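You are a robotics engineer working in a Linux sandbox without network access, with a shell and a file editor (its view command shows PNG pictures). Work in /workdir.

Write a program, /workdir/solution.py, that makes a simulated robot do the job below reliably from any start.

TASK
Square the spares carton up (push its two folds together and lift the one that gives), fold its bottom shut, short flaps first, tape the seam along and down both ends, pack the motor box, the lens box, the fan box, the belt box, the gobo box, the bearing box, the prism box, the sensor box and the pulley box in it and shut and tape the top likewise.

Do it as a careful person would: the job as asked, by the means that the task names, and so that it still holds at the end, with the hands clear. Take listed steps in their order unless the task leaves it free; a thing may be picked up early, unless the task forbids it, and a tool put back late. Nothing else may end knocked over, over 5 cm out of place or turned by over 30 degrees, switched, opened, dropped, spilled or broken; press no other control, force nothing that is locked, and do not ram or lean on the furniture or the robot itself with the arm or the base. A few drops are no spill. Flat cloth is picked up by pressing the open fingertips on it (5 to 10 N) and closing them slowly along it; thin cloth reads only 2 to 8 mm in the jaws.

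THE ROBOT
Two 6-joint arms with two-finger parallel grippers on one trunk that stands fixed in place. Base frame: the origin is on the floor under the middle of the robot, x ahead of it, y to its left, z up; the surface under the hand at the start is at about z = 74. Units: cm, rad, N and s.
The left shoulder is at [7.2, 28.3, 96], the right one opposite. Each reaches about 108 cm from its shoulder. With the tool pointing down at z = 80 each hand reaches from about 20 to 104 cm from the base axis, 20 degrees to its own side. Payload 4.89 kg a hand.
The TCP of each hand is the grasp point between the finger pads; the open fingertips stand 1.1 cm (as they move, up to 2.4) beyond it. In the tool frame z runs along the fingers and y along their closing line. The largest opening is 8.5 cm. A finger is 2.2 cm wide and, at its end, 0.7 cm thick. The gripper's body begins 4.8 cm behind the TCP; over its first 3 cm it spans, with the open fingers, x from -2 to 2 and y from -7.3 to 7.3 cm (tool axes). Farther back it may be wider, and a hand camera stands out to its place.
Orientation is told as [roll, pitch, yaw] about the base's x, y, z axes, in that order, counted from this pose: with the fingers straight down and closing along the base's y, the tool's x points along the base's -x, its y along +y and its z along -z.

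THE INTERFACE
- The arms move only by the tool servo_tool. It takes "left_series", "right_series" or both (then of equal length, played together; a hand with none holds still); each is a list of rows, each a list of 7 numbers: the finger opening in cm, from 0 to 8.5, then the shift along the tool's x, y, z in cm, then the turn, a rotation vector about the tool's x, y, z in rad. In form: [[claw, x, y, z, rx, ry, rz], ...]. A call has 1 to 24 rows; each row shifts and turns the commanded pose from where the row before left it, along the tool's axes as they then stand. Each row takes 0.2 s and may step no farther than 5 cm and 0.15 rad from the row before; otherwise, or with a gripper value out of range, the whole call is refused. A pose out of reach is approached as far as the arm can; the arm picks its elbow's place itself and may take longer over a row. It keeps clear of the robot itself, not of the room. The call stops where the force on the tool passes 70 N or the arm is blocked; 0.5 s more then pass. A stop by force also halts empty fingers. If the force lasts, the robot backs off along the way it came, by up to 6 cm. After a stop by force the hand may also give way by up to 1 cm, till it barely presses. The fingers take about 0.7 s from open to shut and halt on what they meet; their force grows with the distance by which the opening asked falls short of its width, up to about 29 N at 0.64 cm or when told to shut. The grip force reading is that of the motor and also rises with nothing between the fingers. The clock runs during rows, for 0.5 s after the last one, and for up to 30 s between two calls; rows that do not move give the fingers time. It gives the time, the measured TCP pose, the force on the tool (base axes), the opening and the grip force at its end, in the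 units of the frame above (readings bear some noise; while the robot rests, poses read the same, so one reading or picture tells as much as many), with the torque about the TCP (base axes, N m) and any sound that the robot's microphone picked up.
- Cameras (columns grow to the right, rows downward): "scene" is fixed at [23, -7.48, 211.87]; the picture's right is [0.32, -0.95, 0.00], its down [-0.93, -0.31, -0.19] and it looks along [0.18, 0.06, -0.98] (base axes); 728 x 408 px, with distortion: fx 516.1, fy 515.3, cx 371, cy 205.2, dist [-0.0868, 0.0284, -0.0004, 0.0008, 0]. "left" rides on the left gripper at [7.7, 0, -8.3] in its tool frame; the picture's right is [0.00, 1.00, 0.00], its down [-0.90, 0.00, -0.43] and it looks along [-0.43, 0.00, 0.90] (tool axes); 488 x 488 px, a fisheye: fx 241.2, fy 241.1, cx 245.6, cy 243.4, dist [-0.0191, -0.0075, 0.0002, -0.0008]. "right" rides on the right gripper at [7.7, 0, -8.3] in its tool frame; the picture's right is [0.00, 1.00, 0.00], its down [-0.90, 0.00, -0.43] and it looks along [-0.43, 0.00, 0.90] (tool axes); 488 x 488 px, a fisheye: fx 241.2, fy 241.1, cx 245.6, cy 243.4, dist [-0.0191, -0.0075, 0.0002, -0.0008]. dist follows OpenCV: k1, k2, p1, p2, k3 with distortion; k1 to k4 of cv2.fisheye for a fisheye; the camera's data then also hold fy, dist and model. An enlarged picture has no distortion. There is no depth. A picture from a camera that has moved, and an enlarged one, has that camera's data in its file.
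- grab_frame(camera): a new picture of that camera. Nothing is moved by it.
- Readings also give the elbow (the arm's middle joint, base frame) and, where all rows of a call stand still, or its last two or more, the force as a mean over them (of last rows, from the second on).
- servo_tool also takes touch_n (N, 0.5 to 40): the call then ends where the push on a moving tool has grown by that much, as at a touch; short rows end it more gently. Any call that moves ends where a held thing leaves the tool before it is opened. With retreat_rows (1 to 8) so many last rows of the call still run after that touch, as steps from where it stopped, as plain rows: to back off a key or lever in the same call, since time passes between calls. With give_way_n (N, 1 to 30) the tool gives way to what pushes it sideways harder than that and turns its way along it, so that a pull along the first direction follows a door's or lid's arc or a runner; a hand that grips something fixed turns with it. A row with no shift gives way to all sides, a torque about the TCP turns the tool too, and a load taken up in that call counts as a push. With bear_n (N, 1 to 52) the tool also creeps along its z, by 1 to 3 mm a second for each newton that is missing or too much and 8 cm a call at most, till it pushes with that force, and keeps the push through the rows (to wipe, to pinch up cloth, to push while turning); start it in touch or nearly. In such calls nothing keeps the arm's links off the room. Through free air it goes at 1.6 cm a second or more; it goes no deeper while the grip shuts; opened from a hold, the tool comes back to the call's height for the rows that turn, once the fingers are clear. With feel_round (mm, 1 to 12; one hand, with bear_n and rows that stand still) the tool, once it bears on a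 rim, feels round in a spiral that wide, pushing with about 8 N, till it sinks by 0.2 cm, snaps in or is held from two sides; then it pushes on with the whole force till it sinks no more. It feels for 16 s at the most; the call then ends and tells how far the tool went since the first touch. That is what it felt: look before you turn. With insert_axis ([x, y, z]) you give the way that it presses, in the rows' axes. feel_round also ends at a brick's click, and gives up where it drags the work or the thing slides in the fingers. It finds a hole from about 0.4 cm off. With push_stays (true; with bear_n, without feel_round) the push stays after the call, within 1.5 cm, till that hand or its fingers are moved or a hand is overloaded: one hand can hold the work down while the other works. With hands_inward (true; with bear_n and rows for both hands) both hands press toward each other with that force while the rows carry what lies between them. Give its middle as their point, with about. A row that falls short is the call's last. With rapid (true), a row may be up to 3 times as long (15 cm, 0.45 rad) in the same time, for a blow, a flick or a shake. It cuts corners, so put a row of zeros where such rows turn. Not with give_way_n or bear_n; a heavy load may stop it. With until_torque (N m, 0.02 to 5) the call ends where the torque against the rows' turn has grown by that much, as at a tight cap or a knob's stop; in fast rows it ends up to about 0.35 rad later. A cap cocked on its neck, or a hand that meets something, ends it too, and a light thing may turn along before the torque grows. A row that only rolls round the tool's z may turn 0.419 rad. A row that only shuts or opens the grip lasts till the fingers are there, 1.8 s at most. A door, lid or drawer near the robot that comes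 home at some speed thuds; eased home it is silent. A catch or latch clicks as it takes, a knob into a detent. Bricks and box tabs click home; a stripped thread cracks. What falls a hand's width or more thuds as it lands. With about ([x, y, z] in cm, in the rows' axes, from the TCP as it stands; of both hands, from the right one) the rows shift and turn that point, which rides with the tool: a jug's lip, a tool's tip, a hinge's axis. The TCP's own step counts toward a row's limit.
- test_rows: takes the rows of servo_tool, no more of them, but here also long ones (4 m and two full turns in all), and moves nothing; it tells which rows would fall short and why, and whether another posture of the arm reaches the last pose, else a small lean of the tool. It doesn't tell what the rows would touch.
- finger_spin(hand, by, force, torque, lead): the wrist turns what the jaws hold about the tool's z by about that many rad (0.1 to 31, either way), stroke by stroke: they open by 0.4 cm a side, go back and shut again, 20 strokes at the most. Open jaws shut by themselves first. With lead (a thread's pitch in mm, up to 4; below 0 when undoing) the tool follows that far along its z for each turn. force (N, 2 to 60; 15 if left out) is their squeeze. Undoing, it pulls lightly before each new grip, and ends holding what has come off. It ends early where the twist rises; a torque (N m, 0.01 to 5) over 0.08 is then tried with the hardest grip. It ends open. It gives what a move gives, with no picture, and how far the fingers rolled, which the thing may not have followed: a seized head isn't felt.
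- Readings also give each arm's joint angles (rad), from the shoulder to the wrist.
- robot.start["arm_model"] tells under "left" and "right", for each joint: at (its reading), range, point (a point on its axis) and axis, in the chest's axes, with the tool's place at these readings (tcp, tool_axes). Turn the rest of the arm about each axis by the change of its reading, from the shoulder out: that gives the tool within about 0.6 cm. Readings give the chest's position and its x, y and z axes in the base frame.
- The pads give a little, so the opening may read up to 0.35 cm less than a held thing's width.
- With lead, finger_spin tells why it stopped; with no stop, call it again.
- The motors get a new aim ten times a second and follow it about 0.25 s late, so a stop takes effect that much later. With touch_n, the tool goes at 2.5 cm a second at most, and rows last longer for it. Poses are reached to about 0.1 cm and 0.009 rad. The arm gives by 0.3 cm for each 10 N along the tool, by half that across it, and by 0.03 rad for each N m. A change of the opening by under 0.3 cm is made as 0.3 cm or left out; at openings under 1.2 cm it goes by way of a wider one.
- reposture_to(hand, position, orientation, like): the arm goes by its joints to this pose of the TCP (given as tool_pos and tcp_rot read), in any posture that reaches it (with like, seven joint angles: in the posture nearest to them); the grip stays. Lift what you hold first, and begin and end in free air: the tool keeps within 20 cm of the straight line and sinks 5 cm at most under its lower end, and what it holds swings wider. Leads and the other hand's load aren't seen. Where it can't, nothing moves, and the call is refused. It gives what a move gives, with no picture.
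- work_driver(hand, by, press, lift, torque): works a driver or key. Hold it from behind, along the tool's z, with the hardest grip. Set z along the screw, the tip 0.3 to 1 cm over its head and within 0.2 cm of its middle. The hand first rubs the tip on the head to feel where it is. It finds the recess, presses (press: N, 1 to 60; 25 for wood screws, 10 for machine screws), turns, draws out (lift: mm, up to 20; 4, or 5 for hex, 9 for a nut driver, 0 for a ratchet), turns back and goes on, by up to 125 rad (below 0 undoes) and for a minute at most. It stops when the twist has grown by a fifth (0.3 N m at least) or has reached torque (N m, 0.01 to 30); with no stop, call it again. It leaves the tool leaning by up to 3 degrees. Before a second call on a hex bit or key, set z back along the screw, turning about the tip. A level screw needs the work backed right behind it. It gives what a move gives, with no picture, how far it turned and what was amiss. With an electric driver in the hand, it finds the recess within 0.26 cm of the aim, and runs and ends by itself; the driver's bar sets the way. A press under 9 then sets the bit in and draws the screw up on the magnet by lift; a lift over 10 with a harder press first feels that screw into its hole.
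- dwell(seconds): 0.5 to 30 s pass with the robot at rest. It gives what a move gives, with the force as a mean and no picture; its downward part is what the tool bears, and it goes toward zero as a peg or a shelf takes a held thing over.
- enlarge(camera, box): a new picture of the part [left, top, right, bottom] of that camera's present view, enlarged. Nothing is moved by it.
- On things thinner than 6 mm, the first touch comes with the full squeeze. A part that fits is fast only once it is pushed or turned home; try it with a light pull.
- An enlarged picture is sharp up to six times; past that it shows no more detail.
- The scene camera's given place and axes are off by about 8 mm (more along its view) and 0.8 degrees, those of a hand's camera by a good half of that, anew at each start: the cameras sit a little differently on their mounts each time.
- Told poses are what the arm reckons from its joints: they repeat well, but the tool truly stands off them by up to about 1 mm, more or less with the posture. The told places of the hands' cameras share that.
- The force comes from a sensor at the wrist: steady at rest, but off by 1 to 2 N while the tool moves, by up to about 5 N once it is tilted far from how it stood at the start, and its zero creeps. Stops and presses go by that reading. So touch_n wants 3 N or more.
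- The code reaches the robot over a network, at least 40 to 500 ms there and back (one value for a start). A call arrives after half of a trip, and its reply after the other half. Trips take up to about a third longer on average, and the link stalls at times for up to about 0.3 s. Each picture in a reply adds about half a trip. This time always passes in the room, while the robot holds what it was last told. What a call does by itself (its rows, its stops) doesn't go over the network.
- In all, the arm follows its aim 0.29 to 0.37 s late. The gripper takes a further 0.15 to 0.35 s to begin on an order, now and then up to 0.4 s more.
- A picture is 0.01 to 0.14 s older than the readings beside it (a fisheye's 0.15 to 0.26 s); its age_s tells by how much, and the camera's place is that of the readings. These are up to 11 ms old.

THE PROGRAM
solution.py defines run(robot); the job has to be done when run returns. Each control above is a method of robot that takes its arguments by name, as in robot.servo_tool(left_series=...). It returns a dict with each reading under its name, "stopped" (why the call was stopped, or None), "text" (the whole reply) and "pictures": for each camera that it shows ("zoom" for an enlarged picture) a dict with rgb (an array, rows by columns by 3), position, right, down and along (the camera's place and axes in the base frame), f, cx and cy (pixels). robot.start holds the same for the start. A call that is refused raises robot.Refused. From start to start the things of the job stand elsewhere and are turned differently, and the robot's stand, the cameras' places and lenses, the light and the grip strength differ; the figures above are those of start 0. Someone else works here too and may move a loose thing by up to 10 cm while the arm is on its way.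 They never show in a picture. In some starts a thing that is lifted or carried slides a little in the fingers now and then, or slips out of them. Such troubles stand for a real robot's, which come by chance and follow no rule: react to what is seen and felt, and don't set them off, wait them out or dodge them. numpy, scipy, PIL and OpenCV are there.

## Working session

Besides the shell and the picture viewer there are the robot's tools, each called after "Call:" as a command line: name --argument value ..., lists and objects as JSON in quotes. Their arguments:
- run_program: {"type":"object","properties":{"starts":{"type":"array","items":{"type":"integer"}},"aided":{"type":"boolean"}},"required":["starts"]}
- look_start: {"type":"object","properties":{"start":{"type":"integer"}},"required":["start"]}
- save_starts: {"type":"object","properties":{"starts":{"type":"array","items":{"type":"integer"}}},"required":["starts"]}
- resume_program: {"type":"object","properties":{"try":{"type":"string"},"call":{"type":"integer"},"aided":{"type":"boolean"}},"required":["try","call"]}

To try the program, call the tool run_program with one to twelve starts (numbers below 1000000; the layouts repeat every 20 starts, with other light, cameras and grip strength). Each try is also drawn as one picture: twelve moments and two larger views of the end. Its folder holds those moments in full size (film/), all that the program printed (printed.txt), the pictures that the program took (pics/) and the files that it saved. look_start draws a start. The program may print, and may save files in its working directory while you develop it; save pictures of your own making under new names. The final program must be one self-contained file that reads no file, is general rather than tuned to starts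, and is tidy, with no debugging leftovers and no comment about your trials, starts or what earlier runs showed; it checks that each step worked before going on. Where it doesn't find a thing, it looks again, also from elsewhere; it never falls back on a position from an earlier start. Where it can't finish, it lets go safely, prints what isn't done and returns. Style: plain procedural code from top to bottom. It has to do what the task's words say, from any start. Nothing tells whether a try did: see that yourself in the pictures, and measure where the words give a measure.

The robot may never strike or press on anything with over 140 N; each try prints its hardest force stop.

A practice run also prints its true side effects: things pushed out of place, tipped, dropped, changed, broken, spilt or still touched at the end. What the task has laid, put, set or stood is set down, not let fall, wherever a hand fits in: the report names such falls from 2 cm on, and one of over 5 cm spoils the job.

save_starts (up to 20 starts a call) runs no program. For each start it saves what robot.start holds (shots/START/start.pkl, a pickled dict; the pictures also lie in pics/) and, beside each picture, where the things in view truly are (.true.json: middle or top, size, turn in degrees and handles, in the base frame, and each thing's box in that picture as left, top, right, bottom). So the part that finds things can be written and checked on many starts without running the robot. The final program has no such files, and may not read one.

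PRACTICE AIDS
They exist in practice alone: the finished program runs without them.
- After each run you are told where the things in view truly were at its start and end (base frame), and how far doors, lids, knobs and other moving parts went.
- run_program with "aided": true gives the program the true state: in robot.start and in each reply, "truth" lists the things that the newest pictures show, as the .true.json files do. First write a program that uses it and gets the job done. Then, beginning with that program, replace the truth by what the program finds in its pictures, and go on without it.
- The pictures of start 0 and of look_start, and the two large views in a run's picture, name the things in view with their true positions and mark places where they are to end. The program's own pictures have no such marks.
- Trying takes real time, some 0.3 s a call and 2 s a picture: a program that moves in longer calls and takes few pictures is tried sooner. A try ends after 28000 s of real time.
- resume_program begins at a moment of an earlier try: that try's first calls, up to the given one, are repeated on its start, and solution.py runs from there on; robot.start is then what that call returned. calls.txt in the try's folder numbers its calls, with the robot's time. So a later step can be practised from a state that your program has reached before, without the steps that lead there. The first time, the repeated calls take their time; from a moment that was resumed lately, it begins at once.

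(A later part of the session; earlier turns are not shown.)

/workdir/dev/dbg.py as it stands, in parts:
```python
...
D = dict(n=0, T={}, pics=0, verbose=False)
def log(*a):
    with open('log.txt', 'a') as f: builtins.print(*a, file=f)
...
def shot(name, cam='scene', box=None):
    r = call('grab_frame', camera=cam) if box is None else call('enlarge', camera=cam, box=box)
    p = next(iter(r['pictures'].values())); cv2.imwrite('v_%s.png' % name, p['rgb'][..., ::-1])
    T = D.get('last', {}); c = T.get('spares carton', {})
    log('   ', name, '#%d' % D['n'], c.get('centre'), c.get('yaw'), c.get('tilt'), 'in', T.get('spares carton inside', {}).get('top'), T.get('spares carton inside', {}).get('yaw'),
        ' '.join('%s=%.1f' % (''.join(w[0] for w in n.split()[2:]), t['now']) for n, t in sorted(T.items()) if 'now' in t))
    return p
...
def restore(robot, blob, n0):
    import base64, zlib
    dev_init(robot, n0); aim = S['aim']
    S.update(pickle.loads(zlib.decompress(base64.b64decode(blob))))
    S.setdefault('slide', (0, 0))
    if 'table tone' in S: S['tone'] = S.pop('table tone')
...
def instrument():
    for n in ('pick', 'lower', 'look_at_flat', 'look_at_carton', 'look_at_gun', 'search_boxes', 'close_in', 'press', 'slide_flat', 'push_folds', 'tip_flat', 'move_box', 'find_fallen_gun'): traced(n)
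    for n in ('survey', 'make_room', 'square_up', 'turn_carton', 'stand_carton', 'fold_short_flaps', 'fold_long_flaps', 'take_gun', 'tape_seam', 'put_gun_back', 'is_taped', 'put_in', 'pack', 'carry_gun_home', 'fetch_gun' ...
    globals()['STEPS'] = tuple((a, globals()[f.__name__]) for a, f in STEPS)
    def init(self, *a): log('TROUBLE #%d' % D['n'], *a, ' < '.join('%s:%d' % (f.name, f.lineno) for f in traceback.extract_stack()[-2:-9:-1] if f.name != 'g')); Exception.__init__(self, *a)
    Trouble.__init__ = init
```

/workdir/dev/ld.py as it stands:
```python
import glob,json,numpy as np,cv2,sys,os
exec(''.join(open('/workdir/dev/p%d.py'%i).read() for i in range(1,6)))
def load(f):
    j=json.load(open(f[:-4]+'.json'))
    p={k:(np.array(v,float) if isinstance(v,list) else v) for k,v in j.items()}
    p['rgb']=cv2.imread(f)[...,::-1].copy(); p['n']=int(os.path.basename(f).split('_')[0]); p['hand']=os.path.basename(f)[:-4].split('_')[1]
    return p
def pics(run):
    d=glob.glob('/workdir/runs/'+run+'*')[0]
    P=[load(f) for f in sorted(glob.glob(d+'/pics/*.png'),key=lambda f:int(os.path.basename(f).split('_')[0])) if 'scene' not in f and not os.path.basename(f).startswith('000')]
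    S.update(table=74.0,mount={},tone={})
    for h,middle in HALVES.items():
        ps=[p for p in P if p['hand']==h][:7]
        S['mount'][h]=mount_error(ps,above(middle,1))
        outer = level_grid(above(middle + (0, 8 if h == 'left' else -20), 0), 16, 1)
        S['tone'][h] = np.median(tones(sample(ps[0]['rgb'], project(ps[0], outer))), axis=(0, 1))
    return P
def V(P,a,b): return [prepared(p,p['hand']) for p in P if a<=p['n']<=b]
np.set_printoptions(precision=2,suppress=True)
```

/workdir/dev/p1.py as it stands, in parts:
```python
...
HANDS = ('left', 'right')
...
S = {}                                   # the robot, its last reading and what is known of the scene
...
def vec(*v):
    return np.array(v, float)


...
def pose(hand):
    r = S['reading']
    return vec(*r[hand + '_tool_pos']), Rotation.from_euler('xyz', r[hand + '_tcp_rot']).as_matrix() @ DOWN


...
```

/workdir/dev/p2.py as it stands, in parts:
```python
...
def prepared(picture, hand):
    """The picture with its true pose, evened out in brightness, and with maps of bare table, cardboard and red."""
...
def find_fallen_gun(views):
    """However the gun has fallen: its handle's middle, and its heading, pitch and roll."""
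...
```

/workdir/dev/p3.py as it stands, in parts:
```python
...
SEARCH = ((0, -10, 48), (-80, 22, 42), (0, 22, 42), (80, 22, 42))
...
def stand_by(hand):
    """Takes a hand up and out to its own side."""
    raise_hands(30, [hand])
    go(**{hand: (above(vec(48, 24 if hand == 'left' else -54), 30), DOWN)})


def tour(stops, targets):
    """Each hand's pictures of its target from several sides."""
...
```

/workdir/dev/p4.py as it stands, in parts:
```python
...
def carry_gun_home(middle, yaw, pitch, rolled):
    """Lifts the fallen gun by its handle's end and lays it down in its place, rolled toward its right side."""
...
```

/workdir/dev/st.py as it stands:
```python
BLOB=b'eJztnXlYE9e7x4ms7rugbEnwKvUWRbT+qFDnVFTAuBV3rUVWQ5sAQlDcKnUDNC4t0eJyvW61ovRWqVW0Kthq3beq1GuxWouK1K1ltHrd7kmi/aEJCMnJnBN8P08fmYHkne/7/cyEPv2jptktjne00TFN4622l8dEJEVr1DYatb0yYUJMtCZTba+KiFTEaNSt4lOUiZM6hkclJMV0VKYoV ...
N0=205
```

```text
The carton is packed, and taped at the bottom and the top.

start 507: the program ran to its end; ended at 1572 s after 758 calls; force stops 0; side effects: none; picture: runs/114_start507/film.png
truly, at the start (base frame, cm): spares carton middle [40.5, -7.0, 74.2], turned -79.0 degrees; motor box middle [50.4, 11.2, 75.8], turned 31.0 degrees; spares carton inside top [36.4, -7.8, 81.8], turned -79.0 degrees; lens box middle [59.6, 32.7, 75.6], turned 45.0 degrees; fan box middle [33.6, 31.2, 75.2], turned -156.0 degrees; belt box middle [62.7, 2.6, 75.1], turned 71.0 degrees; gobo box middle [67.2, 21.8, 75.0], turned 51.0 degrees; bearing box middle [29.7, 16.8, 75.4], turned -19.0 degrees; prism box middle [36.6, 14.3, 75.5], turned 58.0 degrees; sensor box middle [48.2, 21.6, 75.0], turned 116.0 degrees; pulley box middle [51.8, 28.3, 75.3],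 turned 40.0 degrees; spares carton front top flap middle [49.0, -5.4, 74.2], turned to 0.0 degrees (shut 90.0, open 0.0); spares carton left top flap middle [48.0, -2.0, 74.8], turned to 0.0 degrees (shut 90.0, open 0.0); spares carton back top flap middle [51.8, -20.1, 75.1], turned to 0.0 degrees (shut 90.0, open 0.0); spares carton left wall middle [39.9, -3.5, 74.8], turned to 2.0 degrees (shut 90.0, open 0.0); spares carton back wall middle [43.3, -21.7, 75.1], turned to 178.0 degrees (shut 90.0, open 0.0)
truly, at the end (base frame, cm): spares carton middle [56.5, -6.5, 79.0], turned -56.0 degrees; spares carton right top flap middle [54.2, -17.2, 83.4], turned to 90.0 degrees (shut 90.0, open 0.0); spares carton left top flap middle [46.2, -4.8, 83.4], turned to 90.0 degrees (shut 90.0, open 0.0); spares carton right wall middle [56.5, -20.3, 79.0], turned to 87.9 degrees (shut 90.0, open 0.0); spares carton left wall middle [44.0, -1.7, 79.0], turned to 87.9 degrees (shut 90.0, open 0.0); spares carton back top flap middle [47.2, -13.4, 83.8], turned to 90.3 degrees (shut 90.0, open 0.0); spares carton front top flap middle [53.3, -8.6, 83.8], turned to 90.3 degrees (shut 90.0, open 0.0); red tape gun middle [49.2, -43.9, 76.9], turned 28.0 degrees; spares carton back wall middle [44.0, -15.5, 79.0], turned to 92.1 degrees (shut 90.0, open 0.0); carton leaflet middle [81.7, -8.0, 87.3], turned -86.0 degrees
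truly, parts that move: spares carton front top flap turns from 90 (shut) to 0 (open) degrees: 0 at the start, 0 to 90.3 on the way, 90.3 at the end; spares carton left top flap turns from 90 (shut) to 0 (open) degrees: 0 at the start, 0 to 91.1 on the way, 90 at the end; spares carton back top flap turns from 90 (shut) to 0 (open) degrees: 0 at the start, 0 to 90.4 on the way, 90.3 at the end; spares carton left wall turns from 90 (shut) to 0 (open) degrees: 2 at the start, 2 to 109.6 on the way, 87.9 at the end; spares carton back wall turns from 90 (shut) to 0 (open) degrees: 178 at the start, 70.4 to 178 on the way, 92.1 at the end; spares carton right top flap turns from 90 (shut) to 0 (open) degrees: -0 at the start, -0 to 91.1 on the way, 90 at the end; spares carton right wall turns from 90 (shut) to 0 (open) degrees: 2 at the start, 2 to 89.5 on the way, 87.9 at the end; spares carton back bottom flap turns from 90 (shut) to 0 (open) degrees: 0 at the start, 0 to 90.3 on the way, 90 at the end
The carton is packed, and taped at the bottom and the top.

start 508: the program ran to its end; ended at 1338 s after 793 calls; force stops 0; side effects: none; picture: runs/114_start508/film.png
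truly, at the start (base frame, cm): spares carton middle [56.0, -12.6, 74.2], turned -56.0 degrees; motor box middle [53.6, 5.3, 75.8], turned 22.0 degrees; spares carton inside top [52.5, -14.9, 81.8], turned -56.0 degrees; lens box middle [57.5, 33.3, 75.6], turned 26.0 degrees; fan box middle [54.9, 18.3, 75.2], turned 149.0 degrees; belt box middle [72.6, 11.2, 75.1], turned -65.0 degrees; gobo box middle [78.3, 0.4, 75.0], turned 72.0 degrees; bearing box middle [46.5, 9.0, 75.4], turned 140.0 degrees; prism box middle [62.6, 6.3, 75.5], turned -172.0 degrees; sensor box middle [73.2, 24.6, 75.0], turned -26.0 degrees; pulley box middle [47.0, 16.2, 75.3], turned 175.0 degrees; spares carton back bottom flap middle [57.2, -29.8, 75.1], turned to 0.0 degrees (shut 90.0, open 0.0); spares carton front bottom flap middle [48.8, -17.4, 74.2], turned to 0.0 degrees (shut 90.0, open 0.0); spares carton left bottom flap middle [47.2, -14.3, 74.8], turned to 0.0 degrees (shut 90.0, open 0.0); spares carton back wall middle [64.4, -25.0, 75.1], turned to 178.0 degrees (shut 90.0, open 0.0); spares carton left wall middle [54.0, -9.7, 74.8], turned to 2.0 degrees (shut 90.0, open 0.0)
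truly, at the end (base frame, cm): spares carton middle [56.6, -10.6, 79.0], turned -56.0 degrees; spares carton right top flap middle [54.4, -21.3, 83.4], turned to 90.0 degrees (shut 90.0, open 0.0); spares carton left top flap middle [46.3, -8.9, 83.4], turned to 90.0 degrees (shut 90.0, open 0.0); spares carton right wall middle [56.6, -24.4, 79.0], turned to 88.0 degrees (shut 90.0, open 0.0); spares carton left wall middle [44.1, -5.8, 79.0], turned to 88.0 degrees (shut 90.0, open 0.0); spares carton back top flap middle [47.3, -17.5, 83.8], turned to 90.3 degrees (shut 90.0, open 0.0); spares carton front top flap middle [53.4, -12.7, 83.8], turned to 90.3 degrees (shut 90.0, open 0.0); spares carton back wall middle [44.1, -19.6, 79.0], turned to 92.0 degrees (shut 90.0, open 0.0); red tape gun middle [64.9, -54.5, 76.9], turned 14.0 degrees
truly, parts that move: spares carton back bottom flap turns from 90 (shut) to 0 (open) degrees: 0 at the start, 0 to 90.3 on the way, 90 at the end; spares carton front bottom flap turns from 90 (shut) to 0 (open) degrees: 0 at the start, 0 to 90.4 on the way, 90 at the end; spares carton left bottom flap turns from 90 (shut) to 0 (open) degrees: 0 at the start, 0 to 92.2 on the way, 89.7 at the end; spares carton back wall turns from 90 (shut) to 0 (open) degrees: 178 at the start, 71.5 to 178 on the way, 92 at the end; spares carton left wall turns from 90 (shut) to 0 (open) degrees: 2 at the start, 2 to 108.5 on the way, 88 at the end; spares carton left top flap turns from 90 (shut) to 0 (open) degrees: 0 at the start, 0 to 91 on the way, 90 at the end; spares carton back top flap turns from 90 (shut) to 0 (open) degrees: 0 at the start, 0 to 90.4 on the way, 90.3 at the end; spares carton front top flap turns from 90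 (shut) to 0 (open) degrees: 0 at the start, 0 to 90.3 on the way, 90.3 at the end
The carton is packed, and taped at the bottom and the top.

start 509: the program ran to its end; ended at 2623 s after 1678 calls; force stops 0; side effects: none; picture: runs/114_start509/film.png
truly, at the start (base frame, cm): spares carton middle [51.0, -14.5, 74.2], turned -90.0 degrees; motor box middle [60.5, 3.3, 75.8], turned -61.0 degrees; spares carton inside top [46.8, -14.5, 81.8], turned -90.0 degrees; lens box middle [73.2, 3.4, 75.6], turned 12.0 degrees; fan box middle [70.1, -8.0, 75.2], turned 78.0 degrees; belt box middle [44.0, 7.1, 75.1], turned -100.0 degrees; gobo box middle [52.9, 26.8, 75.0], turned -88.0 degrees; bearing box middle [43.1, 12.5, 75.4], turned 3.0 degrees; prism box middle [54.5, 13.0, 75.5], turned 84.0 degrees; sensor box middle [71.1, 22.5, 75.0], turned 161.0 degrees; pulley box middle [50.8, -0.3, 75.3], turned 55.0 degrees; spares carton back wall middle [51.0, -29.5, 75.1], turned to 178.0 degrees (shut 90.0, open 0.0); spares carton back top flap middle [59.6, -29.5, 75.1], turned to 0.0 degrees (shut 90.0, open 0.0); spares carton back bottom flap middle [42.4, -29.5, 75.1], turned to 0.0 degrees (shut 90.0, open 0.0); red tape gun middle [54.9, -51.8, 76.9], turned 5.0 degrees; spares carton front top flap middle [59.6, -14.5, 74.2], turned to 0.0 degrees (shut 90.0, open 0.0)
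truly, at the end (base frame, cm): spares carton middle [44.6, -19.7, 86.4], turned -55.0 degrees; motor box middle [61.0, 19.7, 75.8], turned -56.0 degrees; spares carton inside top [50.9, -15.3, 90.6], turned -55.0 degrees; lens box middle [68.5, 14.7, 75.6], turned 32.0 degrees; fan box middle [64.7, 28.4, 75.2], turned 34.0 degrees; belt box middle [38.4, 21.0, 75.1], turned -57.0 degrees; bearing box middle [43.4, 15.1, 75.4], turned 35.0 degrees; prism box middle [54.7, 14.7, 75.5], turned 124.0 degrees; sensor box middle [71.1, 22.5, 75.0], turned 161.0 degrees; pulley box middle [45.0, 26.0, 75.3], turned 125.0 degrees; spares carton right bottom flap middle [55.1, -21.4, 90.8], turned to 89.7 degrees (shut 90.0, open 0.0); spares carton left bottom flap middle [46.7, -9.3, 90.8], turned to 89.7 degrees (shut 90.0, open 0.0); spares carton right wall middle [57.3, -24.5, 86.4], turned to 89.4 degrees (shut 90.0, open 0.0); spares carton left wall middle [44.5, -6.2, 86.4], turned to 89.4 degrees (shut 90.0, open 0.0); spares carton front bottom flap middle [47.7, -17.5, 91.2], turned to 89.8 degrees (shut 90.0, open 0.0); spares carton back bottom flap middle [54.1, -13.2, 91.2], turned to 89.8 degrees (shut 90.0, open 0.0)
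truly, parts that move: spares carton back wall turns from 90 (shut) to 0 (open) degrees: 178 at the start, 70.6 to 178 on the way, 90.6 at the end; spares carton back top flap turns from 90 (shut) to 0 (open) degrees: 0 at the start, 0 to 0 on the way, 0 at the end; spares carton back bottom flap turns from 90 (shut) to 0 (open) degrees: 0 at the start, 0 to 90.3 on the way, 89.8 at the end; spares carton front top flap turns from 90 (shut) to 0 (open) degrees: 0 at the start, 0 to 0 on the way, 0 at the end; spares carton left top flap turns from 90 (shut) to 0 (open) degrees: 0 at the start, 0 to 0 on the way, 0 at the end; spares carton left wall turns from 90 (shut) to 0 (open) degrees: 2 at the start, 2 to 109.4 on the way, 89.4 at the end; spares carton left bottom flap turns from 90 (shut) to 0 (open) degrees: 0 at the start, 0 to 93.7 on the way, 89.7 at the end; spares carton front bottom flap turns from 90 (shut) to 0 (open) degrees: 0 at the start, 0 to 90.4 on the way, 89.8 at the end
The taping was broken off because the tape gun slipped out of the jaws.
The tape gun slipped and is not back in its place.
The tape gun slipped and is not back in its place.
The tape gun slipped and is not back in its place.
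The tape gun slipped and is not back in its place.
Stopped because the seam could not be shut and taped. Not done: shutting and taping the bottom, turning the carton upright, packing the boxes, shutting and taping the top.

start 510: the program ran to its end; ended at 1380 s after 804 calls; force stops 0; side effects: none; picture: runs/114_start510/film.png
truly, at the start (base frame, cm): spares carton middle [54.9, -19.9, 74.2], turned -104.0 degrees; motor box middle [41.2, -1.5, 75.8], turned -105.0 degrees; spares carton inside top [50.8, -18.9, 81.8], turned -104.0 degrees; lens box middle [56.5, 5.6, 75.6], turned -43.0 degrees; fan box middle [50.0, -2.8, 75.2], turned 107.0 degrees; belt box middle [38.0, 8.0, 75.1], turned -134.0 degrees; gobo box middle [64.3, 4.9, 75.0], turned 73.0 degrees; bearing box middle [38.5, 19.1, 75.4], turned 85.0 degrees; prism box middle [48.6, 16.5, 75.5], turned -125.0 degrees; sensor box middle [47.9, 24.6, 75.0], turned 70.0 degrees; pulley box middle [61.6, 21.0, 75.3], turned -163.0 degrees; spares carton back top flap middle [59.7, -36.5, 75.1], turned to 0.0 degrees (shut 90.0, open 0.0); spares carton back wall middle [51.3, -34.4, 75.1], turned to 178.0 degrees (shut 90.0, open 0.0); spares carton front top flap middle [63.3, -21.9, 74.2], turned to 0.0 degrees (shut 90.0, open 0.0); carton leaflet middle [80.7, -21.0, 87.3], turned -94.0 degrees; spares carton back bottom flap middle [42.9, -32.4, 75.1], turned to 0.0 degrees (shut 90.0, open 0.0)
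truly, at the end (base frame, cm): spares carton middle [56.5, -10.7, 79.0], turned -55.0 degrees; spares carton right top flap middle [54.4, -21.3, 83.4], turned to 90.0 degrees (shut 90.0, open 0.0); spares carton left top flap middle [46.2, -9.0, 83.4], turned to 90.0 degrees (shut 90.0, open 0.0); spares carton left wall middle [43.9, -6.0, 79.0], turned to 88.6 degrees (shut 90.0, open 0.0); spares carton right wall middle [56.6, -24.4, 79.0], turned to 88.6 degrees (shut 90.0, open 0.0); spares carton back top flap middle [47.2, -17.5, 83.8], turned to 90.3 degrees (shut 90.0, open 0.0); spares carton front top flap middle [53.3, -12.8, 83.8], turned to 90.3 degrees (shut 90.0, open 0.0); spares carton back wall middle [44.0, -19.7, 79.0], turned to 91.4 degrees (shut 90.0, open 0.0); carton leaflet middle [80.7, -21.0, 87.3], turned -94.0 degrees; red tape gun middle [52.9, -55.7, 76.9], turned 18.0 degrees
truly, parts that move: spares carton back top flap turns from 90 (shut) to 0 (open) degrees: 0 at the start, 0 to 90.4 on the way, 90.3 at the end; spares carton back wall turns from 90 (shut) to 0 (open) degrees: 178 at the start, 70.9 to 178 on the way, 91.4 at the end; spares carton front top flap turns from 90 (shut) to 0 (open) degrees: 0 at the start, 0 to 90.3 on the way, 90.3 at the end; spares carton back bottom flap turns from 90 (shut) to 0 (open) degrees: 0 at the start, 0 to 90.3 on the way, 90 at the end; spares carton left wall turns from 90 (shut) to 0 (open) degrees: 2 at the start, 2 to 109.1 on the way, 88.6 at the end; spares carton left bottom flap turns from 90 (shut) to 0 (open) degrees: 0 at the start, 0 to 92.4 on the way, 89.7 at the end; spares carton left top flap turns from 90 (shut) to 0 (open) degrees: 0 at the start, 0 to 91.1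 on the way, 90 at the end; spares carton front bottom flap turns from 90 (shut) to 0 (open) degrees: 0 at the start, 0 to 90.5 on the way, 90 at the end
The carton is packed, and taped at the bottom and the top.

start 511: the program ran to its end; ended at 1237 s after 738 calls; force stops 0; side effects: none; picture: runs/114_start511/film.png
truly, at the start (base frame, cm): spares carton middle [40.1, -27.4, 74.2], turned -56.0 degrees; motor box middle [36.1, -5.7, 75.8], turned -121.0 degrees; spares carton inside top [36.5, -29.7, 81.8], turned -56.0 degrees; lens box middle [65.3, -6.7, 75.6], turned 130.0 degrees; fan box middle [56.4, 1.8, 75.2], turned 169.0 degrees; belt box middle [66.7, 5.2, 75.1], turned 162.0 degrees; gobo box middle [37.3, 15.5, 75.0], turned -40.0 degrees; bearing box middle [46.9, 16.2, 75.4], turned 150.0 degrees; prism box middle [55.8, -17.0, 75.5], turned -173.0 degrees; sensor box middle [50.3, -5.2, 75.0], turned -117.0 degrees; pulley box middle [35.5, 5.4, 75.3], turned 162.0 degrees; spares carton back wall middle [48.4, -39.8, 75.1], turned to 178.0 degrees (shut 90.0, open 0.0); spares carton back bottom flap middle [41.2, -44.6, 75.1], turned to 0.0 degrees (shut 90.0, open 0.0); spares carton back top flap middle [55.5, -35.1, 75.1], turned to 0.0 degrees (shut 90.0, open 0.0); spares carton front bottom flap middle [32.9, -32.1, 74.2], turned to 0.0 degrees (shut 90.0, open 0.0); spares carton left wall middle [38.1, -24.4, 74.8], turned to 2.0 degrees (shut 90.0, open 0.0)
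truly, at the end (base frame, cm): spares carton middle [56.3, -10.5, 79.0], turned -56.0 degrees; spares carton right top flap middle [54.2, -21.2, 83.4], turned to 90.0 degrees (shut 90.0, open 0.0); spares carton left top flap middle [46.1, -8.9, 83.4], turned to 90.0 degrees (shut 90.0, open 0.0); spares carton right wall middle [56.4, -24.3, 79.0], turned to 87.8 degrees (shut 90.0, open 0.0); spares carton left wall middle [43.8, -5.8, 79.0], turned to 87.8 degrees (shut 90.0, open 0.0); spares carton back top flap middle [47.1, -17.5, 83.8], turned to 90.3 degrees (shut 90.0, open 0.0); spares carton front top flap middle [53.2, -12.7, 83.8], turned to 90.3 degrees (shut 90.0, open 0.0); spares carton back wall middle [43.9, -19.6, 79.0], turned to 92.2 degrees (shut 90.0, open 0.0); carton leaflet middle [85.6, -23.7, 87.3], turned -96.0 degrees; red tape gun middle [59.5, -63.4, 76.9], turned 27.0 degrees
truly, parts that move: spares carton back wall turns from 90 (shut) to 0 (open) degrees: 178 at the start, 70.1 to 178 on the way, 92.2 at the end; spares carton back bottom flap turns from 90 (shut) to 0 (open) degrees: 0 at the start, -0.1 to 90.3 on the way, 90 at the end; spares carton back top flap turns from 90 (shut) to 0 (open) degrees: 0 at the start, 0 to 90.4 on the way, 90.3 at the end; spares carton front bottom flap turns from 90 (shut) to 0 (open) degrees: 0 at the start, 0 to 90.4 on the way, 90 at the end; spares carton left wall turns from 90 (shut) to 0 (open) degrees: 2 at the start, 2 to 109.9 on the way, 87.8 at the end; spares carton left top flap turns from 90 (shut) to 0 (open) degrees: 0 at the start, 0 to 91.2 on the way, 90 at the end; spares carton front top flap turns from 90 (shut) to 0 (open) degrees: 0 at the start, -0.1 to 90.3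 on the way, 90.3 at the end; spares carton right top flap turns from 90 (shut) to 0 (open) degrees: -0 at the start, -0 to 90.8 on the way, 90 at the end
The carton is packed, and taped at the bottom and the top.
```

View /workdir/runs/114_start509/film.png

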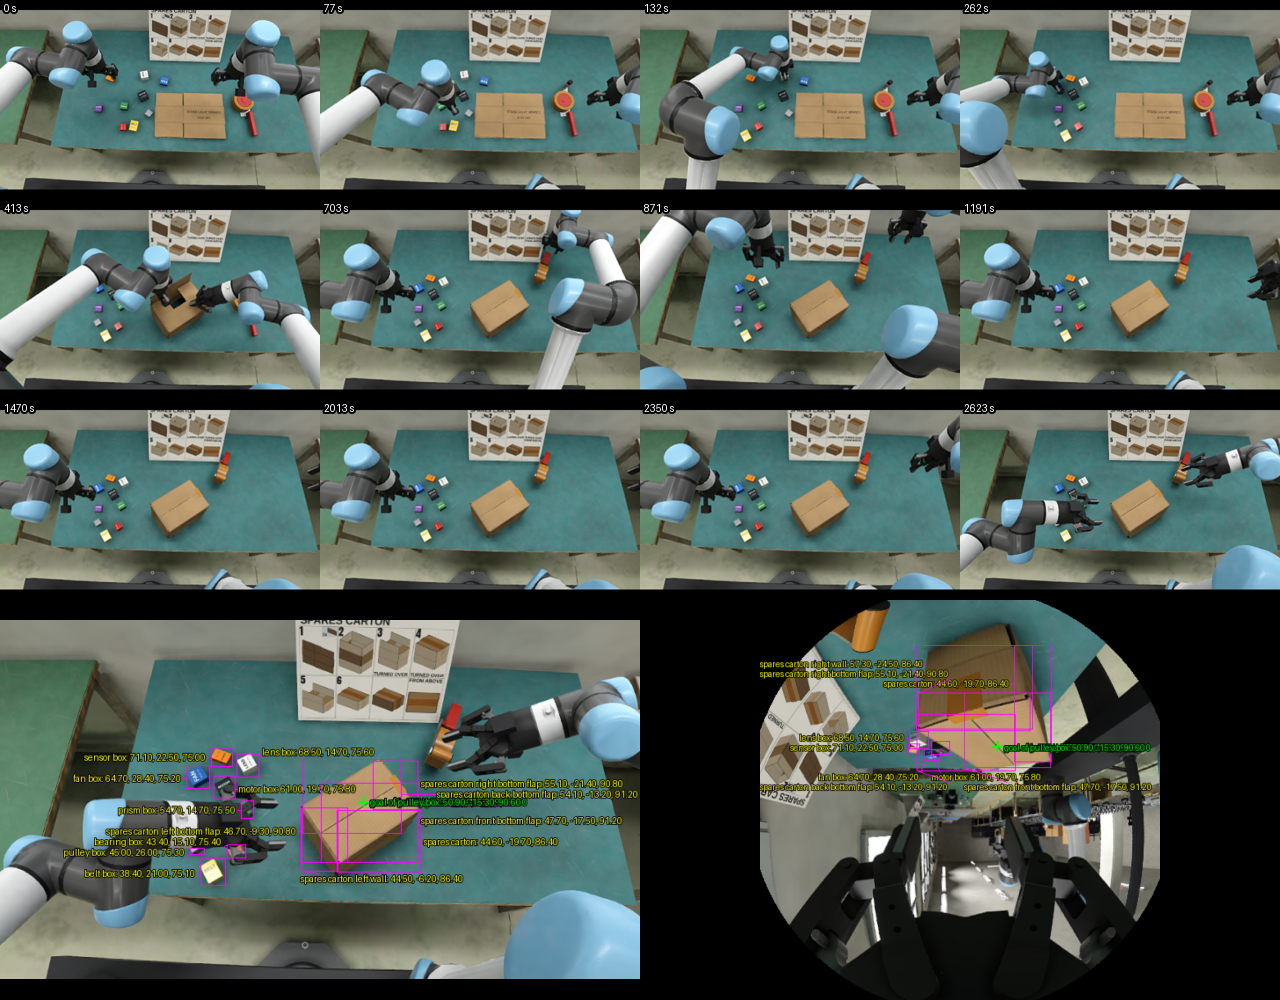

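```bash
cd /workdir/runs/114_start509; ls | head -20; grep -n "held thing\|thud" calls.txt | head -20; sed -n 1,5p calls.txt | cut -c1-300; ls pics | wc -l
```

```text
calls.txt
film
film.png
pics
printed.txt
solution.py
1 1.1 s servo_tool
2 2.8 s servo_tool
3 4.0 s dwell
4 4.1 s grab_frame
5 4.4 s grab_frame
962
```

```bash
cd /workdir/runs/114_start509; ls film; cd /workdir/dev; cat h2.py; cat h4.py | head -40; cat rs.py; cat dbg.py | head -80
```

```text
00_0s.png
01_77s.png
02_132s.png
03_262s.png
04_413s.png
05_703s.png
06_871s.png
07_1191s.png
08_1470s.png
09_2013s.png
10_2350s.png
11_2623s.png
# python3 h2.py RUN call handle_pic gun_from gun_to carton_from carton_to top
from ld import *
import ld,pickle,zlib,base64
run=sys.argv[1]; n0,hp,g0,g1,c0,c1=map(int,sys.argv[2:8]); top=float(sys.argv[8])
P=pics(run)
Cl=np.column_stack([(0,1,0),(-0.90,0,-0.43),(-0.43,0,0.90)]).astype(float); Cl/=np.linalg.norm(Cl,axis=0)
p=[q for q in P if q['n']==hp][0]
R=np.column_stack([p['right'],p['down'],p['along']])@Cl.T
ld.view=lambda h: prepared(p,h); ld.pose=lambda h:(p['position']-R@LENS,R)
S['handle']=ld.handle_in_jaws()
S['gun']=find_gun(V(P,g0,g1),vec(54,-55,10),20,60)
S['carton'],sc=fit_block(V(P,c0,c1),block(*OUTER,0,top),vec(50,-15,-55),12,30)
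S.update(top=top,bench=vec(50,-15,-82),slide=(0,0),opening={'left':7.0,'right':0})
print(S['gun'],S['carton'],sc)
open('st.py','w').write('BLOB=%r\nN0=%d\n'%(base64.b64encode(zlib.compress(pickle.dumps(S))),n0))
from ld import *
import ld,pickle,re
def load_q(d,n):
    p=pickle.load(open(d+'/q%03d.pkl'%n,'rb'))
    return {k:(np.array(x) if isinstance(x,list) and k!='truth' else x) for k,x in p.items()}
def cases(first=97):
  for f in sorted(glob.glob('/workdir/runs/*/log.txt')):
    d=os.path.dirname(f)
    if int(f.split('/')[3][:3])<first: continue
    T=open(f).read()
    qs=sorted(int(q.split('/q')[-1][:-4]) for q in glob.glob(d+'/q*.pkl'))
    for m in re.finditer(r'== (take_gun\d) at #(\d+)',T):
        st=pickle.load(open(d+'/state_%s.pkl'%m[1],'rb'))
        if 'table tone' in st: st['tone']=st.pop('table tone')
        n=int(m[2]); i=qs.index(max(q for q in qs if q<=n))
        e=re.search(r'== tape_seam\d at #(\d+)',T[m.end():]); e=int(e[1]) if e else n
        yield d,st,[q for q in qs[i-1:] if q<=e]
def true_of(p):
    S['reading']=p['reading']; g=(p['truth'] or {}).get('red tape gun')
    if not g: return None
    P,R=pose('right'); c,h=[(vec(*x)-P)@R@DOWN for x in (g['centre'],g['handles'][0])]
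    return c,h,np.degrees(np.arctan((h[2]-c[2]-0.025)/9.35))
if __name__=='__main__':
  for d,st,qs in cases():
    S.update(st); out=[]
    for q in qs[:5]:
        p=load_q(d,q)
        if p['cam']!='right': continue
        t=true_of(p); ld.view=lambda h: prepared(p,h)
        hj=ld.handle_in_jaws()
        if hj is None or t is None: out.append('-'); continue
        b,u=hj
        out.append('[up %.2f end %.2f | h %.2f c %.2f t %.1f]'%(np.median(u),b[0],t[1][2],t[0][2],t[2]))
    print(d.split('/')[-1][:12],*out)
# python3 rs.py RUN TAG -> st.py with BLOB, N0 ; prints the call to resume at
import sys,glob,zlib,base64,re
d=sorted(glob.glob('/workdir/runs/'+sys.argv[1]+'*'))[-1]
n=int(re.findall(r'== %s at #(\d+)'%sys.argv[2],open(d+'/log.txt').read())[-1])
open('/workdir/dev/st.py','w').write('BLOB=%r\nN0=%d\n'%(base64.b64encode(zlib.compress(open(d+'/state_%s.pkl'%sys.argv[2],'rb').read())),n)); print(d,n)

# ======== dev only
import pickle, builtins, traceback, warnings, time
warnings.filterwarnings('ignore')
np.set_printoptions(precision=2, suppress=True, linewidth=170)
D = dict(n=0, T={}, pics=0, verbose=False)
def log(*a):
    with open('log.txt', 'a') as f: builtins.print(*a, file=f)
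_call = call
def call(name, **args):
    D['n'] += 1
    if D['n'] > D.get('n0', 0) + 1300: raise RuntimeError('too many calls')
    try: r = _call(name, **args)
    except Exception as e:
        log('#%d %s REFUSED %s' % (D['n'], name, e)); raise
    if r.get('truth'):
        D['last'] = {t['name']: t for t in r['truth']}; D['T'].update(D['last'])
    for k, p in (r.get('pictures') or {}).items():
        pickle.dump(dict(p, truth=D.get('last'), cam=args.get('camera'), reading={a: b for a, b in S['reading'].items() if a not in ('pictures', 'truth', 'text', 'arm_model')}), open('q%03d.pkl' % D['n'], 'wb'))
    extra = [l[:200] for l in r['text'].split('\n') if l and l.split(':')[0] not in r and name in ('servo_tool', 'reposture_to')]
    if r.get('stops so far') and r.get('stops so far') != D.get('stops'): D['stops'] = r.get('stops so far'); extra.append(D['stops'])
    if 'held thing' in (r.get('stopped') or '') and gap('left') > 5.5 and gap('right') > 3 and not extra and not r.get('heard'): return r
    if D['verbose'] and name not in ('grab_frame', 'enlarge') or extra or (r.get('stopped') and ('touch_n' not in args or 'passed' in r['stopped'] or 'blocked' in r['stopped'])) or (r.get('heard') or 'rip') != 'rip':
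        st(name[:5], *extra)
    return r
def st(tag='', *more):
    r = S['reading']
    log('#%d %s t%.0f' % (D['n'], tag, r['time']), 'L', pose('left')[0].round(1), force('left').round(1), gap('left'), 'R', pose('right')[0].round(1), force('right').round(1), gap('right'), (r['stopped'] or '')[:(300 if 'passed' in (r['stopped'] or '') or 'block' in (r['stopped'] or '') else 60)], r.get('heard') or '', *more)
def shot(name, cam='scene', box=None):
    r = call('grab_frame', camera=cam) if box is None else call('enlarge', camera=cam, box=box)
    p = next(iter(r['pictures'].values())); cv2.imwrite('v_%s.png' % name, p['rgb'][..., ::-1])
    T = D.get('last', {}); c = T.get('spares carton', {})
    log('   ', name, '#%d' % D['n'], c.get('centre'), c.get('yaw'), c.get('tilt'), 'in', T.get('spares carton inside', {}).get('top'), T.get('spares carton inside', {}).get('yaw'),
        ' '.join('%s=%.1f' % (''.join(w[0] for w in n.split()[2:]), t['now']) for n, t in sorted(T.items()) if 'now' in t))
    return p
def dev_init(robot, n0=0):
    S.update(robot=robot, heard='', moved=False, table=74.0, reading=robot.start, mount={}, packed=[], missed=[]); S['tone'] = {}
    D['n'] = D['n0'] = n0
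    if 'left_tool_pos' not in robot.start: rest()
    r = S['reading']
    S['aim'] = {h: pose(h) for h in HANDS}
    S['opening'] = {h: 0 if r[h + '_grasp_force'] > 10 and gap(h) < 3 else min(8.5, gap(h)) for h in HANDS}
    for t in robot.start.get('truth') or []: D['T'][t['name']] = t

def keep(tag):
    """state for a later resume"""
    pickle.dump({k: v for k, v in S.items() if k not in ('robot', 'reading')}, open('state_%s.pkl' % tag, 'wb'))
    c = D['T'].get('spares carton', {}); i = D['T'].get('spares carton inside', {})
    log('== %s at #%d t%.0f' % (tag, D['n'], S['reading']['time']), 'mine', S.get('carton'), 'true', c.get('centre'), c.get('yaw'), c.get('tilt'), 'in', i.get('top'), i.get('yaw'),
        ' '.join('%s=%.0f' % (''.join(w[0] for w in n.split()[2:]), t['now']) for n, t in sorted(D['T'].items()) if 'now' in t and abs(t['now']) > 2))
def traced(name):
    f = globals()[name]
    def g(*a, **k):
        r = f(*a, **k)
        log('  %s%s #%d ->' % (name, tuple(x for x in a if isinstance(x, (str, int, float))), D['n']), r)
        return r
    globals()[name] = g

_move = move
def move(*a, **k):
    why = _move(*a, **k)
    if why and 'fell short' in why: st('SHORT', why, {h: (w if isinstance(w, tuple) else w[-1])[0].round(1) for h, w in k.items() if h in HANDS}, S['reading'][why.split()[1] + '_joint angles'])
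    return why
def restore(robot, blob, n0):
    import base64, zlib
    dev_init(robot, n0); aim = S['aim']
    S.update(pickle.loads(zlib.decompress(base64.b64decode(blob))))
    S.setdefault('slide', (0, 0))
    if 'table tone' in S: S['tone'] = S.pop('table tone')
def staged(name):
    f = globals()[name]
    def g(*a, **k):
        r = f(*a, **k)
        D[name] = D.get(name, 0) + 1
        keep('%s%d' % (name, D[name]))
        if r is not None: log('     ->', r, '')
        if name == 'survey': log('     table', S['table'])
        return r
    globals()[name] = g
_roll = roll
```

```bash
cd /workdir/runs/114_start509; awk 'NR>=330 && NR<=560' calls.txt | awk '{printf "%s:%s:%s ", $1,$2,substr($4,1,5)} END{print ""}'; ls pics/*.png | sed 's/pics\///' | awk -F_ '$1>=330 && $1<=560' | tr '\n' ' '
```

```text
330:547.3:grab_ 331:549.1:servo 332:552.1:servo 333:557.6:servo 334:560.8:servo 335:563.8:servo 336:565.5:servo 337:567.1:servo 338:568.8:servo 339:570.1:servo 340:573.1:servo 341:574.2:dwell 342:574.4:grab_ 343:577.0:servo 344:578.2:dwell 345:578.3:grab_ 346:581.1:servo 347:582.2:dwell 348:582.4:grab_ 349:585.0:servo 350:586.2:dwell 351:586.3:grab_ 352:589.3:servo 353:590.4:dwell 354:590.6:grab_ 355:593.2:servo 356:594.3:dwell 357:594.5:grab_ 358:595.7:servo 359:598.4:servo 360:599.6:dwell 361:599.7:grab_ 362:600.0:grab_ 363:603.9:servo 364:605.1:dwell 365:605.3:grab_ 366:605.5:grab_ 367:608.4:servo 368:609.5:dwell 369:609.7:grab_ 370:609.9:grab_ 371:612.9:servo 372:614.0:dwell 373:614.2:grab_ 374:614.4:grab_ 375:616.2:servo 376:620.1:servo 377:625.7:servo 378:628.8:servo 379:632.0:servo 380:633.8:servo 381:635.5:servo 382:637.3:servo 383:638.6:servo 384:641.5:servo 385:642.7:dwell 386:642.9:grab_ 387:645.5:servo 388:646.6:dwell 389:646.8:grab_ 390:649.6:servo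 391:650.7:dwell 392:650.9:grab_ 393:653.5:servo 394:654.7:dwell 395:654.8:grab_ 396:657.6:servo 397:658.7:dwell 398:658.9:grab_ 399:661.5:servo 400:662.7:dwell 401:662.8:grab_ 402:664.0:servo 403:666.8:servo 404:667.9:dwell 405:668.1:grab_ 406:668.3:grab_ 407:672.3:servo 408:673.4:dwell 409:673.6:grab_ 410:673.8:grab_ 411:676.6:servo 412:677.8:dwell 413:677.9:grab_ 414:678.1:grab_ 415:681.0:servo 416:682.1:dwell 417:682.3:grab_ 418:682.5:grab_ 419:684.4:servo 420:687.3:servo 421:692.9:servo 422:696.0:servo 423:699.4:servo 424:701.3:servo 425:702.9:servo 426:704.6:servo 427:706.0:servo 428:708.9:servo 429:710.0:dwell 430:710.2:grab_ 431:712.8:servo 432:714.0:dwell 433:714.1:grab_ 434:716.9:servo 435:718.1:dwell 436:718.2:grab_ 437:720.9:servo 438:722.0:dwell 439:722.1:grab_ 440:724.9:servo 441:726.1:dwell 442:726.2:grab_ 443:728.8:servo 444:730.0:dwell 445:730.1:grab_ 446:731.3:servo 447:734.1:servo 448:735.2:dwell 449:735.4:grab_ 450:735.6:grab_ 451:739.5:servo 452:740.6:dwell 453:740.8:grab_ 454:741.0:grab_ 455:744.0:servo 456:745.2:dwell 457:745.3:grab_ 458:745.5:grab_ 459:749.3:servo 460:750.5:dwell 461:750.6:grab_ 462:750.9:grab_ 463:752.8:servo 464:755.7:servo 465:761.2:servo 466:764.4:servo 467:768.1:servo 468:769.9:servo 469:771.4:servo 470:773.2:servo 471:774.5:servo 472:777.4:servo 473:778.6:dwell 474:778.7:grab_ 475:781.4:servo 476:782.5:dwell 477:782.7:grab_ 478:785.4:servo 479:786.6:dwell 480:786.8:grab_ 481:789.4:servo 482:790.5:dwell 483:790.7:grab_ 484:793.5:servo 485:794.6:dwell 486:794.8:grab_ 487:797.4:servo 488:798.5:dwell 489:798.7:grab_ 490:799.8:servo 491:801.8:servo 492:802.9:dwell 493:803.1:grab_ 494:803.3:grab_ 495:806.4:servo 496:807.6:dwell 497:807.7:grab_ 498:808.0:grab_ 499:810.8:servo 500:812.0:dwell 501:812.1:grab_ 502:812.3:grab_ 503:815.2:servo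 504:816.3:dwell 505:816.5:grab_ 506:816.7:grab_ 507:818.7:servo 508:821.6:servo 509:827.2:servo 510:830.3:servo 511:834.2:servo 512:836.2:servo 513:837.7:servo 514:839.5:servo 515:840.8:servo 516:843.9:servo 517:845.0:dwell 518:845.2:grab_ 519:847.8:servo 520:849.0:dwell 521:849.1:grab_ 522:851.9:servo 523:853.1:dwell 524:853.2:grab_ 525:855.9:servo 526:857.0:dwell 527:857.2:grab_ 528:860.0:servo 529:861.2:dwell 530:861.3:grab_ 531:864.8:servo 532:865.9:dwell 533:866.1:grab_ 534:868.1:servo 535:870.9:servo 536:872.0:dwell 537:872.2:grab_ 538:872.4:grab_ 539:875.5:servo 540:876.6:dwell 541:876.8:grab_ 542:877.0:grab_ 543:879.8:servo 544:881.0:dwell 545:881.1:grab_ 546:881.4:grab_ 547:884.3:servo 548:885.5:dwell 549:885.6:grab_ 550:885.9:grab_ 551:887.8:servo 552:891.6:servo 553:897.1:servo 554:900.3:servo 555:904.3:servo 556:906.0:servo 557:907.6:servo 558:909.3:servo 559:910.7:servo 560:913.6:servo 
341_right.png 345_right.png 348_right.png 351_right.png 354_right.png 357_right.png 361_left.png 362_right.png 365_left.png 366_right.png 370_left.png 371_right.png 374_left.png 375_right.png 388_right.png 391_right.png 394_right.png 397_right.png 400_right.png 403_right.png 408_left.png 409_right.png 412_left.png 413_right.png 416_left.png 417_right.png 420_left.png 421_right.png 434_right.png 437_right.png 440_right.png 443_right.png 446_right.png 449_right.png 454_left.png 455_right.png 458_left.png 459_right.png 462_left.png 463_right.png 466_left.png 467_right.png 480_right.png 483_right.png 486_right.png 489_right.png 492_right.png 495_right.png 499_left.png 500_right.png 504_left.png 505_right.png 508_left.png 509_right.png 512_left.png 513_right.png 525_right.png 529_right.png 532_right.png 535_right.png 538_right.png 541_right.png 545_left.png 546_right.png 549_left.png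 550_right.png 553_left.png 554_right.png 557_left.png 558_right.png 
```

```bash
cd /workdir/dev; cat ld.py pv.py; cd /workdir/runs/114_start509; awk 'NR>=225 && NR<=340' calls.txt | awk '{printf "%s:%s:%s ", $1,$2,substr($4,1,5)} END{print ""}'; ls pics/*.png | sed 's/pics\///' | awk -F_ '$1>=200 && $1<=345' | tr '\n' ' '
```

```text
import glob,json,numpy as np,cv2,sys,os
exec(''.join(open('/workdir/dev/p%d.py'%i).read() for i in range(1,6)))
def load(f):
    j=json.load(open(f[:-4]+'.json'))
    p={k:(np.array(v,float) if isinstance(v,list) else v) for k,v in j.items()}
    p['rgb']=cv2.imread(f)[...,::-1].copy(); p['n']=int(os.path.basename(f).split('_')[0]); p['hand']=os.path.basename(f)[:-4].split('_')[1]
    return p
def pics(run):
    d=glob.glob('/workdir/runs/'+run+'*')[0]
    P=[load(f) for f in sorted(glob.glob(d+'/pics/*.png'),key=lambda f:int(os.path.basename(f).split('_')[0])) if 'scene' not in f and not os.path.basename(f).startswith('000')]
    S.update(table=74.0,mount={},tone={})
    for h,middle in HALVES.items():
        ps=[p for p in P if p['hand']==h][:7]
        S['mount'][h]=mount_error(ps,above(middle,1))
        outer = level_grid(above(middle + (0, 8 if h == 'left' else -20), 0), 16, 1)
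        S['tone'][h] = np.median(tones(sample(ps[0]['rgb'], project(ps[0], outer))), axis=(0, 1))
    return P
def V(P,a,b): return [prepared(p,p['hand']) for p in P if a<=p['n']<=b]
np.set_printoptions(precision=2,suppress=True)
import sys,glob
from PIL import Image, ImageDraw
d=glob.glob('/workdir/runs/'+sys.argv[1]+'*')[0]; cols=int(sys.argv[2]); sc=float(sys.argv[3]); a,b=map(int,sys.argv[4:6])
fs=[f for f in sorted(glob.glob(d+'/pics/*.png')) if a<=int(f.split('/')[-1].split('_')[0])<=b]
if len(sys.argv)>6: fs=[f for f in fs if sys.argv[6] in f]
w=int(488*sc); h=int(330*sc)
W=Image.new('RGB',(w*cols,h*((len(fs)+cols-1)//cols)))
for k,f in enumerate(fs):
    i=Image.open(f).convert('RGB').crop((0,0,488,330)).resize((w,h),Image.LANCZOS); ImageDraw.Draw(i).text((3,3),f.split('/')[-1][:-4],fill=(255,255,0)); W.paste(i,((k%cols)*w,(k//cols)*h))
W.save('/tmp/m.png'); print(len(fs))
225:399.4:servo 226:402.5:servo 227:407.0:servo 228:408.2:servo 229:409.1:servo 230:413.5:servo 231:418.2:servo 232:419.4:servo 233:420.5:servo 234:421.4:servo 235:422.4:servo 236:423.3:servo 237:424.7:servo 238:425.6:servo 239:427.1:servo 240:428.3:dwell 241:428.5:grab_ 242:430.7:servo 243:431.8:dwell 244:432.0:grab_ 245:433.1:servo 246:435.2:servo 247:436.4:dwell 248:436.5:grab_ 249:439.1:servo 250:440.3:dwell 251:440.4:grab_ 252:442.7:servo 253:445.5:servo 254:447.0:servo 255:448.2:dwell 256:448.3:grab_ 257:454.0:servo 258:456.3:servo 259:457.9:servo 260:459.0:dwell 261:459.1:grab_ 262:460.2:servo 263:462.5:repos 264:463.7:dwell 265:463.8:grab_ 266:465.9:servo 267:467.0:dwell 268:467.1:grab_ 269:468.2:servo 270:469.3:dwell 271:470.5:servo 272:471.4:servo 273:472.4:servo 274:473.3:servo 275:474.2:servo 276:475.2:servo 277:476.3:servo 278:477.7:servo 279:479.0:servo 280:480.2:servo 281:481.1:servo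 282:482.1:servo 283:483.0:servo 284:485.9:servo 285:487.9:servo 286:489.0:servo 287:489.9:servo 288:491.1:dwell 289:492.0:servo 290:494.6:servo 291:496.3:servo 292:498.4:servo 293:499.4:servo 294:501.7:repos 295:502.7:servo 296:507.6:servo 297:508.8:dwell 298:508.9:grab_ 299:511.6:servo 300:512.7:dwell 301:512.9:grab_ 302:515.6:servo 303:516.8:dwell 304:516.9:grab_ 305:519.6:servo 306:520.7:dwell 307:520.9:grab_ 308:523.7:servo 309:524.8:dwell 310:525.0:grab_ 311:527.6:servo 312:528.7:dwell 313:528.9:grab_ 314:530.1:servo 315:532.4:servo 316:533.6:dwell 317:533.7:grab_ 318:534.0:grab_ 319:537.0:servo 320:538.1:dwell 321:538.3:grab_ 322:538.5:grab_ 323:541.4:servo 324:542.5:dwell 325:542.7:grab_ 326:542.9:grab_ 327:545.7:servo 328:546.9:dwell 329:547.0:grab_ 330:547.3:grab_ 331:549.1:servo 332:552.1:servo 333:557.6:servo 334:560.8:servo 335:563.8:servo 336:565.5:servo 337:567.1:servo 338:568.8:servo 339:570.1:servo 340:573.1:servo 
206_left.png 207_right.png 228_left.png 229_right.png 244_left.png 245_right.png 258_left.png 259_right.png 281_right.png 284_right.png 289_right.png 292_right.png 297_right.png 302_right.png 307_right.png 310_right.png 341_right.png 345_right.png 
```

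View /workdir/runs/114_start509/film/09_2013s.png

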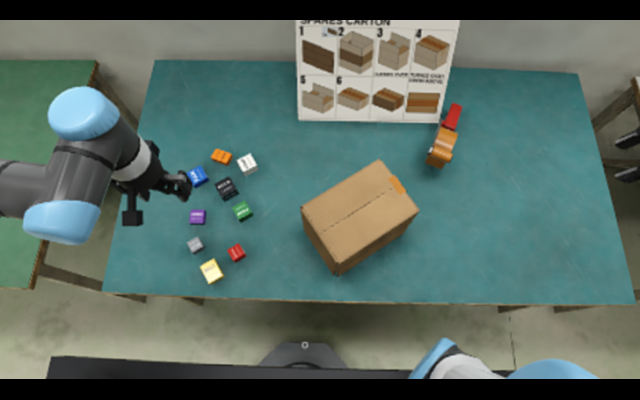

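```bash
cd /workdir/dev; cat t2.py; sed -n 80,200p dbg.py; python3 h2.py 114_start509 295 297 289 292 281 284 17.45
```

```text
def run(robot):
    restore(robot,BLOB,297); instrument()
    try:
        S['carton']=S['carton']-axes(S['carton'][2])[1]*0.08*(S['top']-BOTH_ENDS_SHUT); S['slide']=(0.36,6.8)
        S['aim']={h:pose(h) for h in HANDS}; S['opening']['left']=7.0
        along=axes(S['carton'][2])[0]
        p, R = S['aim']['right']
        s = (p + R @ DOWN @ (NOSE + (S['slide'][0], 0, 0)) - on_carton(0, 0, 0)) @ along
        go(right=[shifted('right', along * np.sign(s) * 1.5), gun_at(s + np.sign(s) * 1.5, FLAP + 1.5, np.interp(s, [-16, 15], [60, 90]))], step=2.5)
        ways=[gun_at(15, FLAP + 1.5, 90), gun_stations()[TAPING]]
        path,_=plan({'right':ways},4.0,0.14); log([x[0].round(1).tolist() for x in path['right']])
        log(call('test_rows',right_series=rows(path['right']))['text'])
        r=call('servo_tool',right_series=rows(path['right'])); log(r['text'])
        S['aim']['right']=ways[-1]; log(pose('right')[0]-ways[-1][0],turn_between(pose('right')[1],ways[-1][1]))
        rest(1); log(pose('right')[0]-ways[-1][0],turn_between(pose('right')[1],ways[-1][1]))
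        S['aim']['right']=pose('right'); log(move(right=ways[-1]),pose('right')[0]-ways[-1][0]); log(S['reading']['text'])
    except Exception: log(traceback.format_exc())
_roll = roll
def roll(points, normal, newtons):
    for p in points:
        push = _roll([p], normal, newtons)
        D.setdefault('rolls', []).append('%.1f,%.1f@%d:%.1f/%.1f%s' % (*p, push, S['face'], (S['reading'].get('heard') or ' ')[0].strip()))
    if len(points) > 1 or points[0][2] > 40 and points[0][0] < -11 and 'snap' in S['heard']: log('     roll #%d' % D['n'], gap('right'), ' '.join(D.pop('rolls')))
    return push
_see_slide = see_slide
def see_slide():
    _see_slide(); g = D.get('last', {}).get('red tape gun'); p, R = pose('right'); true = ''
    if g: c, h = [(vec(*x) - p) @ R @ DOWN for x in (g['centre'], g['handles'][0])]; true = '%.2f %.1f' % (c[0] - 4.5, np.degrees(np.arctan((h[2] - c[2] - 0.025) / 9.35)))
    log('   slide #%d %.2f %.1f true' % (D['n'], *S['slide']), true)
def instrument():
    for n in ('pick', 'lower', 'look_at_flat', 'look_at_carton', 'look_at_gun', 'search_boxes', 'close_in', 'press', 'slide_flat', 'push_folds', 'tip_flat', 'move_box', 'find_fallen_gun'): traced(n)
    for n in ('survey', 'make_room', 'square_up', 'turn_carton', 'stand_carton', 'fold_short_flaps', 'fold_long_flaps', 'take_gun', 'tape_seam', 'put_gun_back', 'is_taped', 'put_in', 'pack', 'carry_gun_home', 'fetch_gun'): staged(n)
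    globals()['STEPS'] = tuple((a, globals()[f.__name__]) for a, f in STEPS)
    def init(self, *a): log('TROUBLE #%d' % D['n'], *a, ' < '.join('%s:%d' % (f.name, f.lineno) for f in traceback.extract_stack()[-2:-9:-1] if f.name != 'g')); Exception.__init__(self, *a)
    Trouble.__init__ = init
[ 54.82 -51.71   5.42] [ 50.94 -14.77 -55.64] 0.7759417579287574
```

```bash
cd /workdir/dev; cat > t2.py <<'EOF'
def run(robot):
    restore(robot,BLOB,N0); instrument(); D['verbose']=True
    try:
        S['aim']={h:pose(h) for h in HANDS}; S['opening']={'left':7.0,'right':0}
        pictures = tour(SEARCH, {'left': vec(44, 6), 'right': vec(58, -46)})
        log(D['T'].get('red tape gun')); log(D['T'].get('carton leaflet'))
        found = find_fallen_gun([prepared(p, h) for h in HANDS for p in pictures[h]])
        stand_by('left')
        carry_gun_home(*found)
        shot('a'); log(D['T'].get('red tape gun'))
    except Exception: log(traceback.format_exc())
EOF
./mk.sh p1.py p2.py p3.py p4.py p5.py dbg.py st.py t2.py
```

```text
(no output)
```

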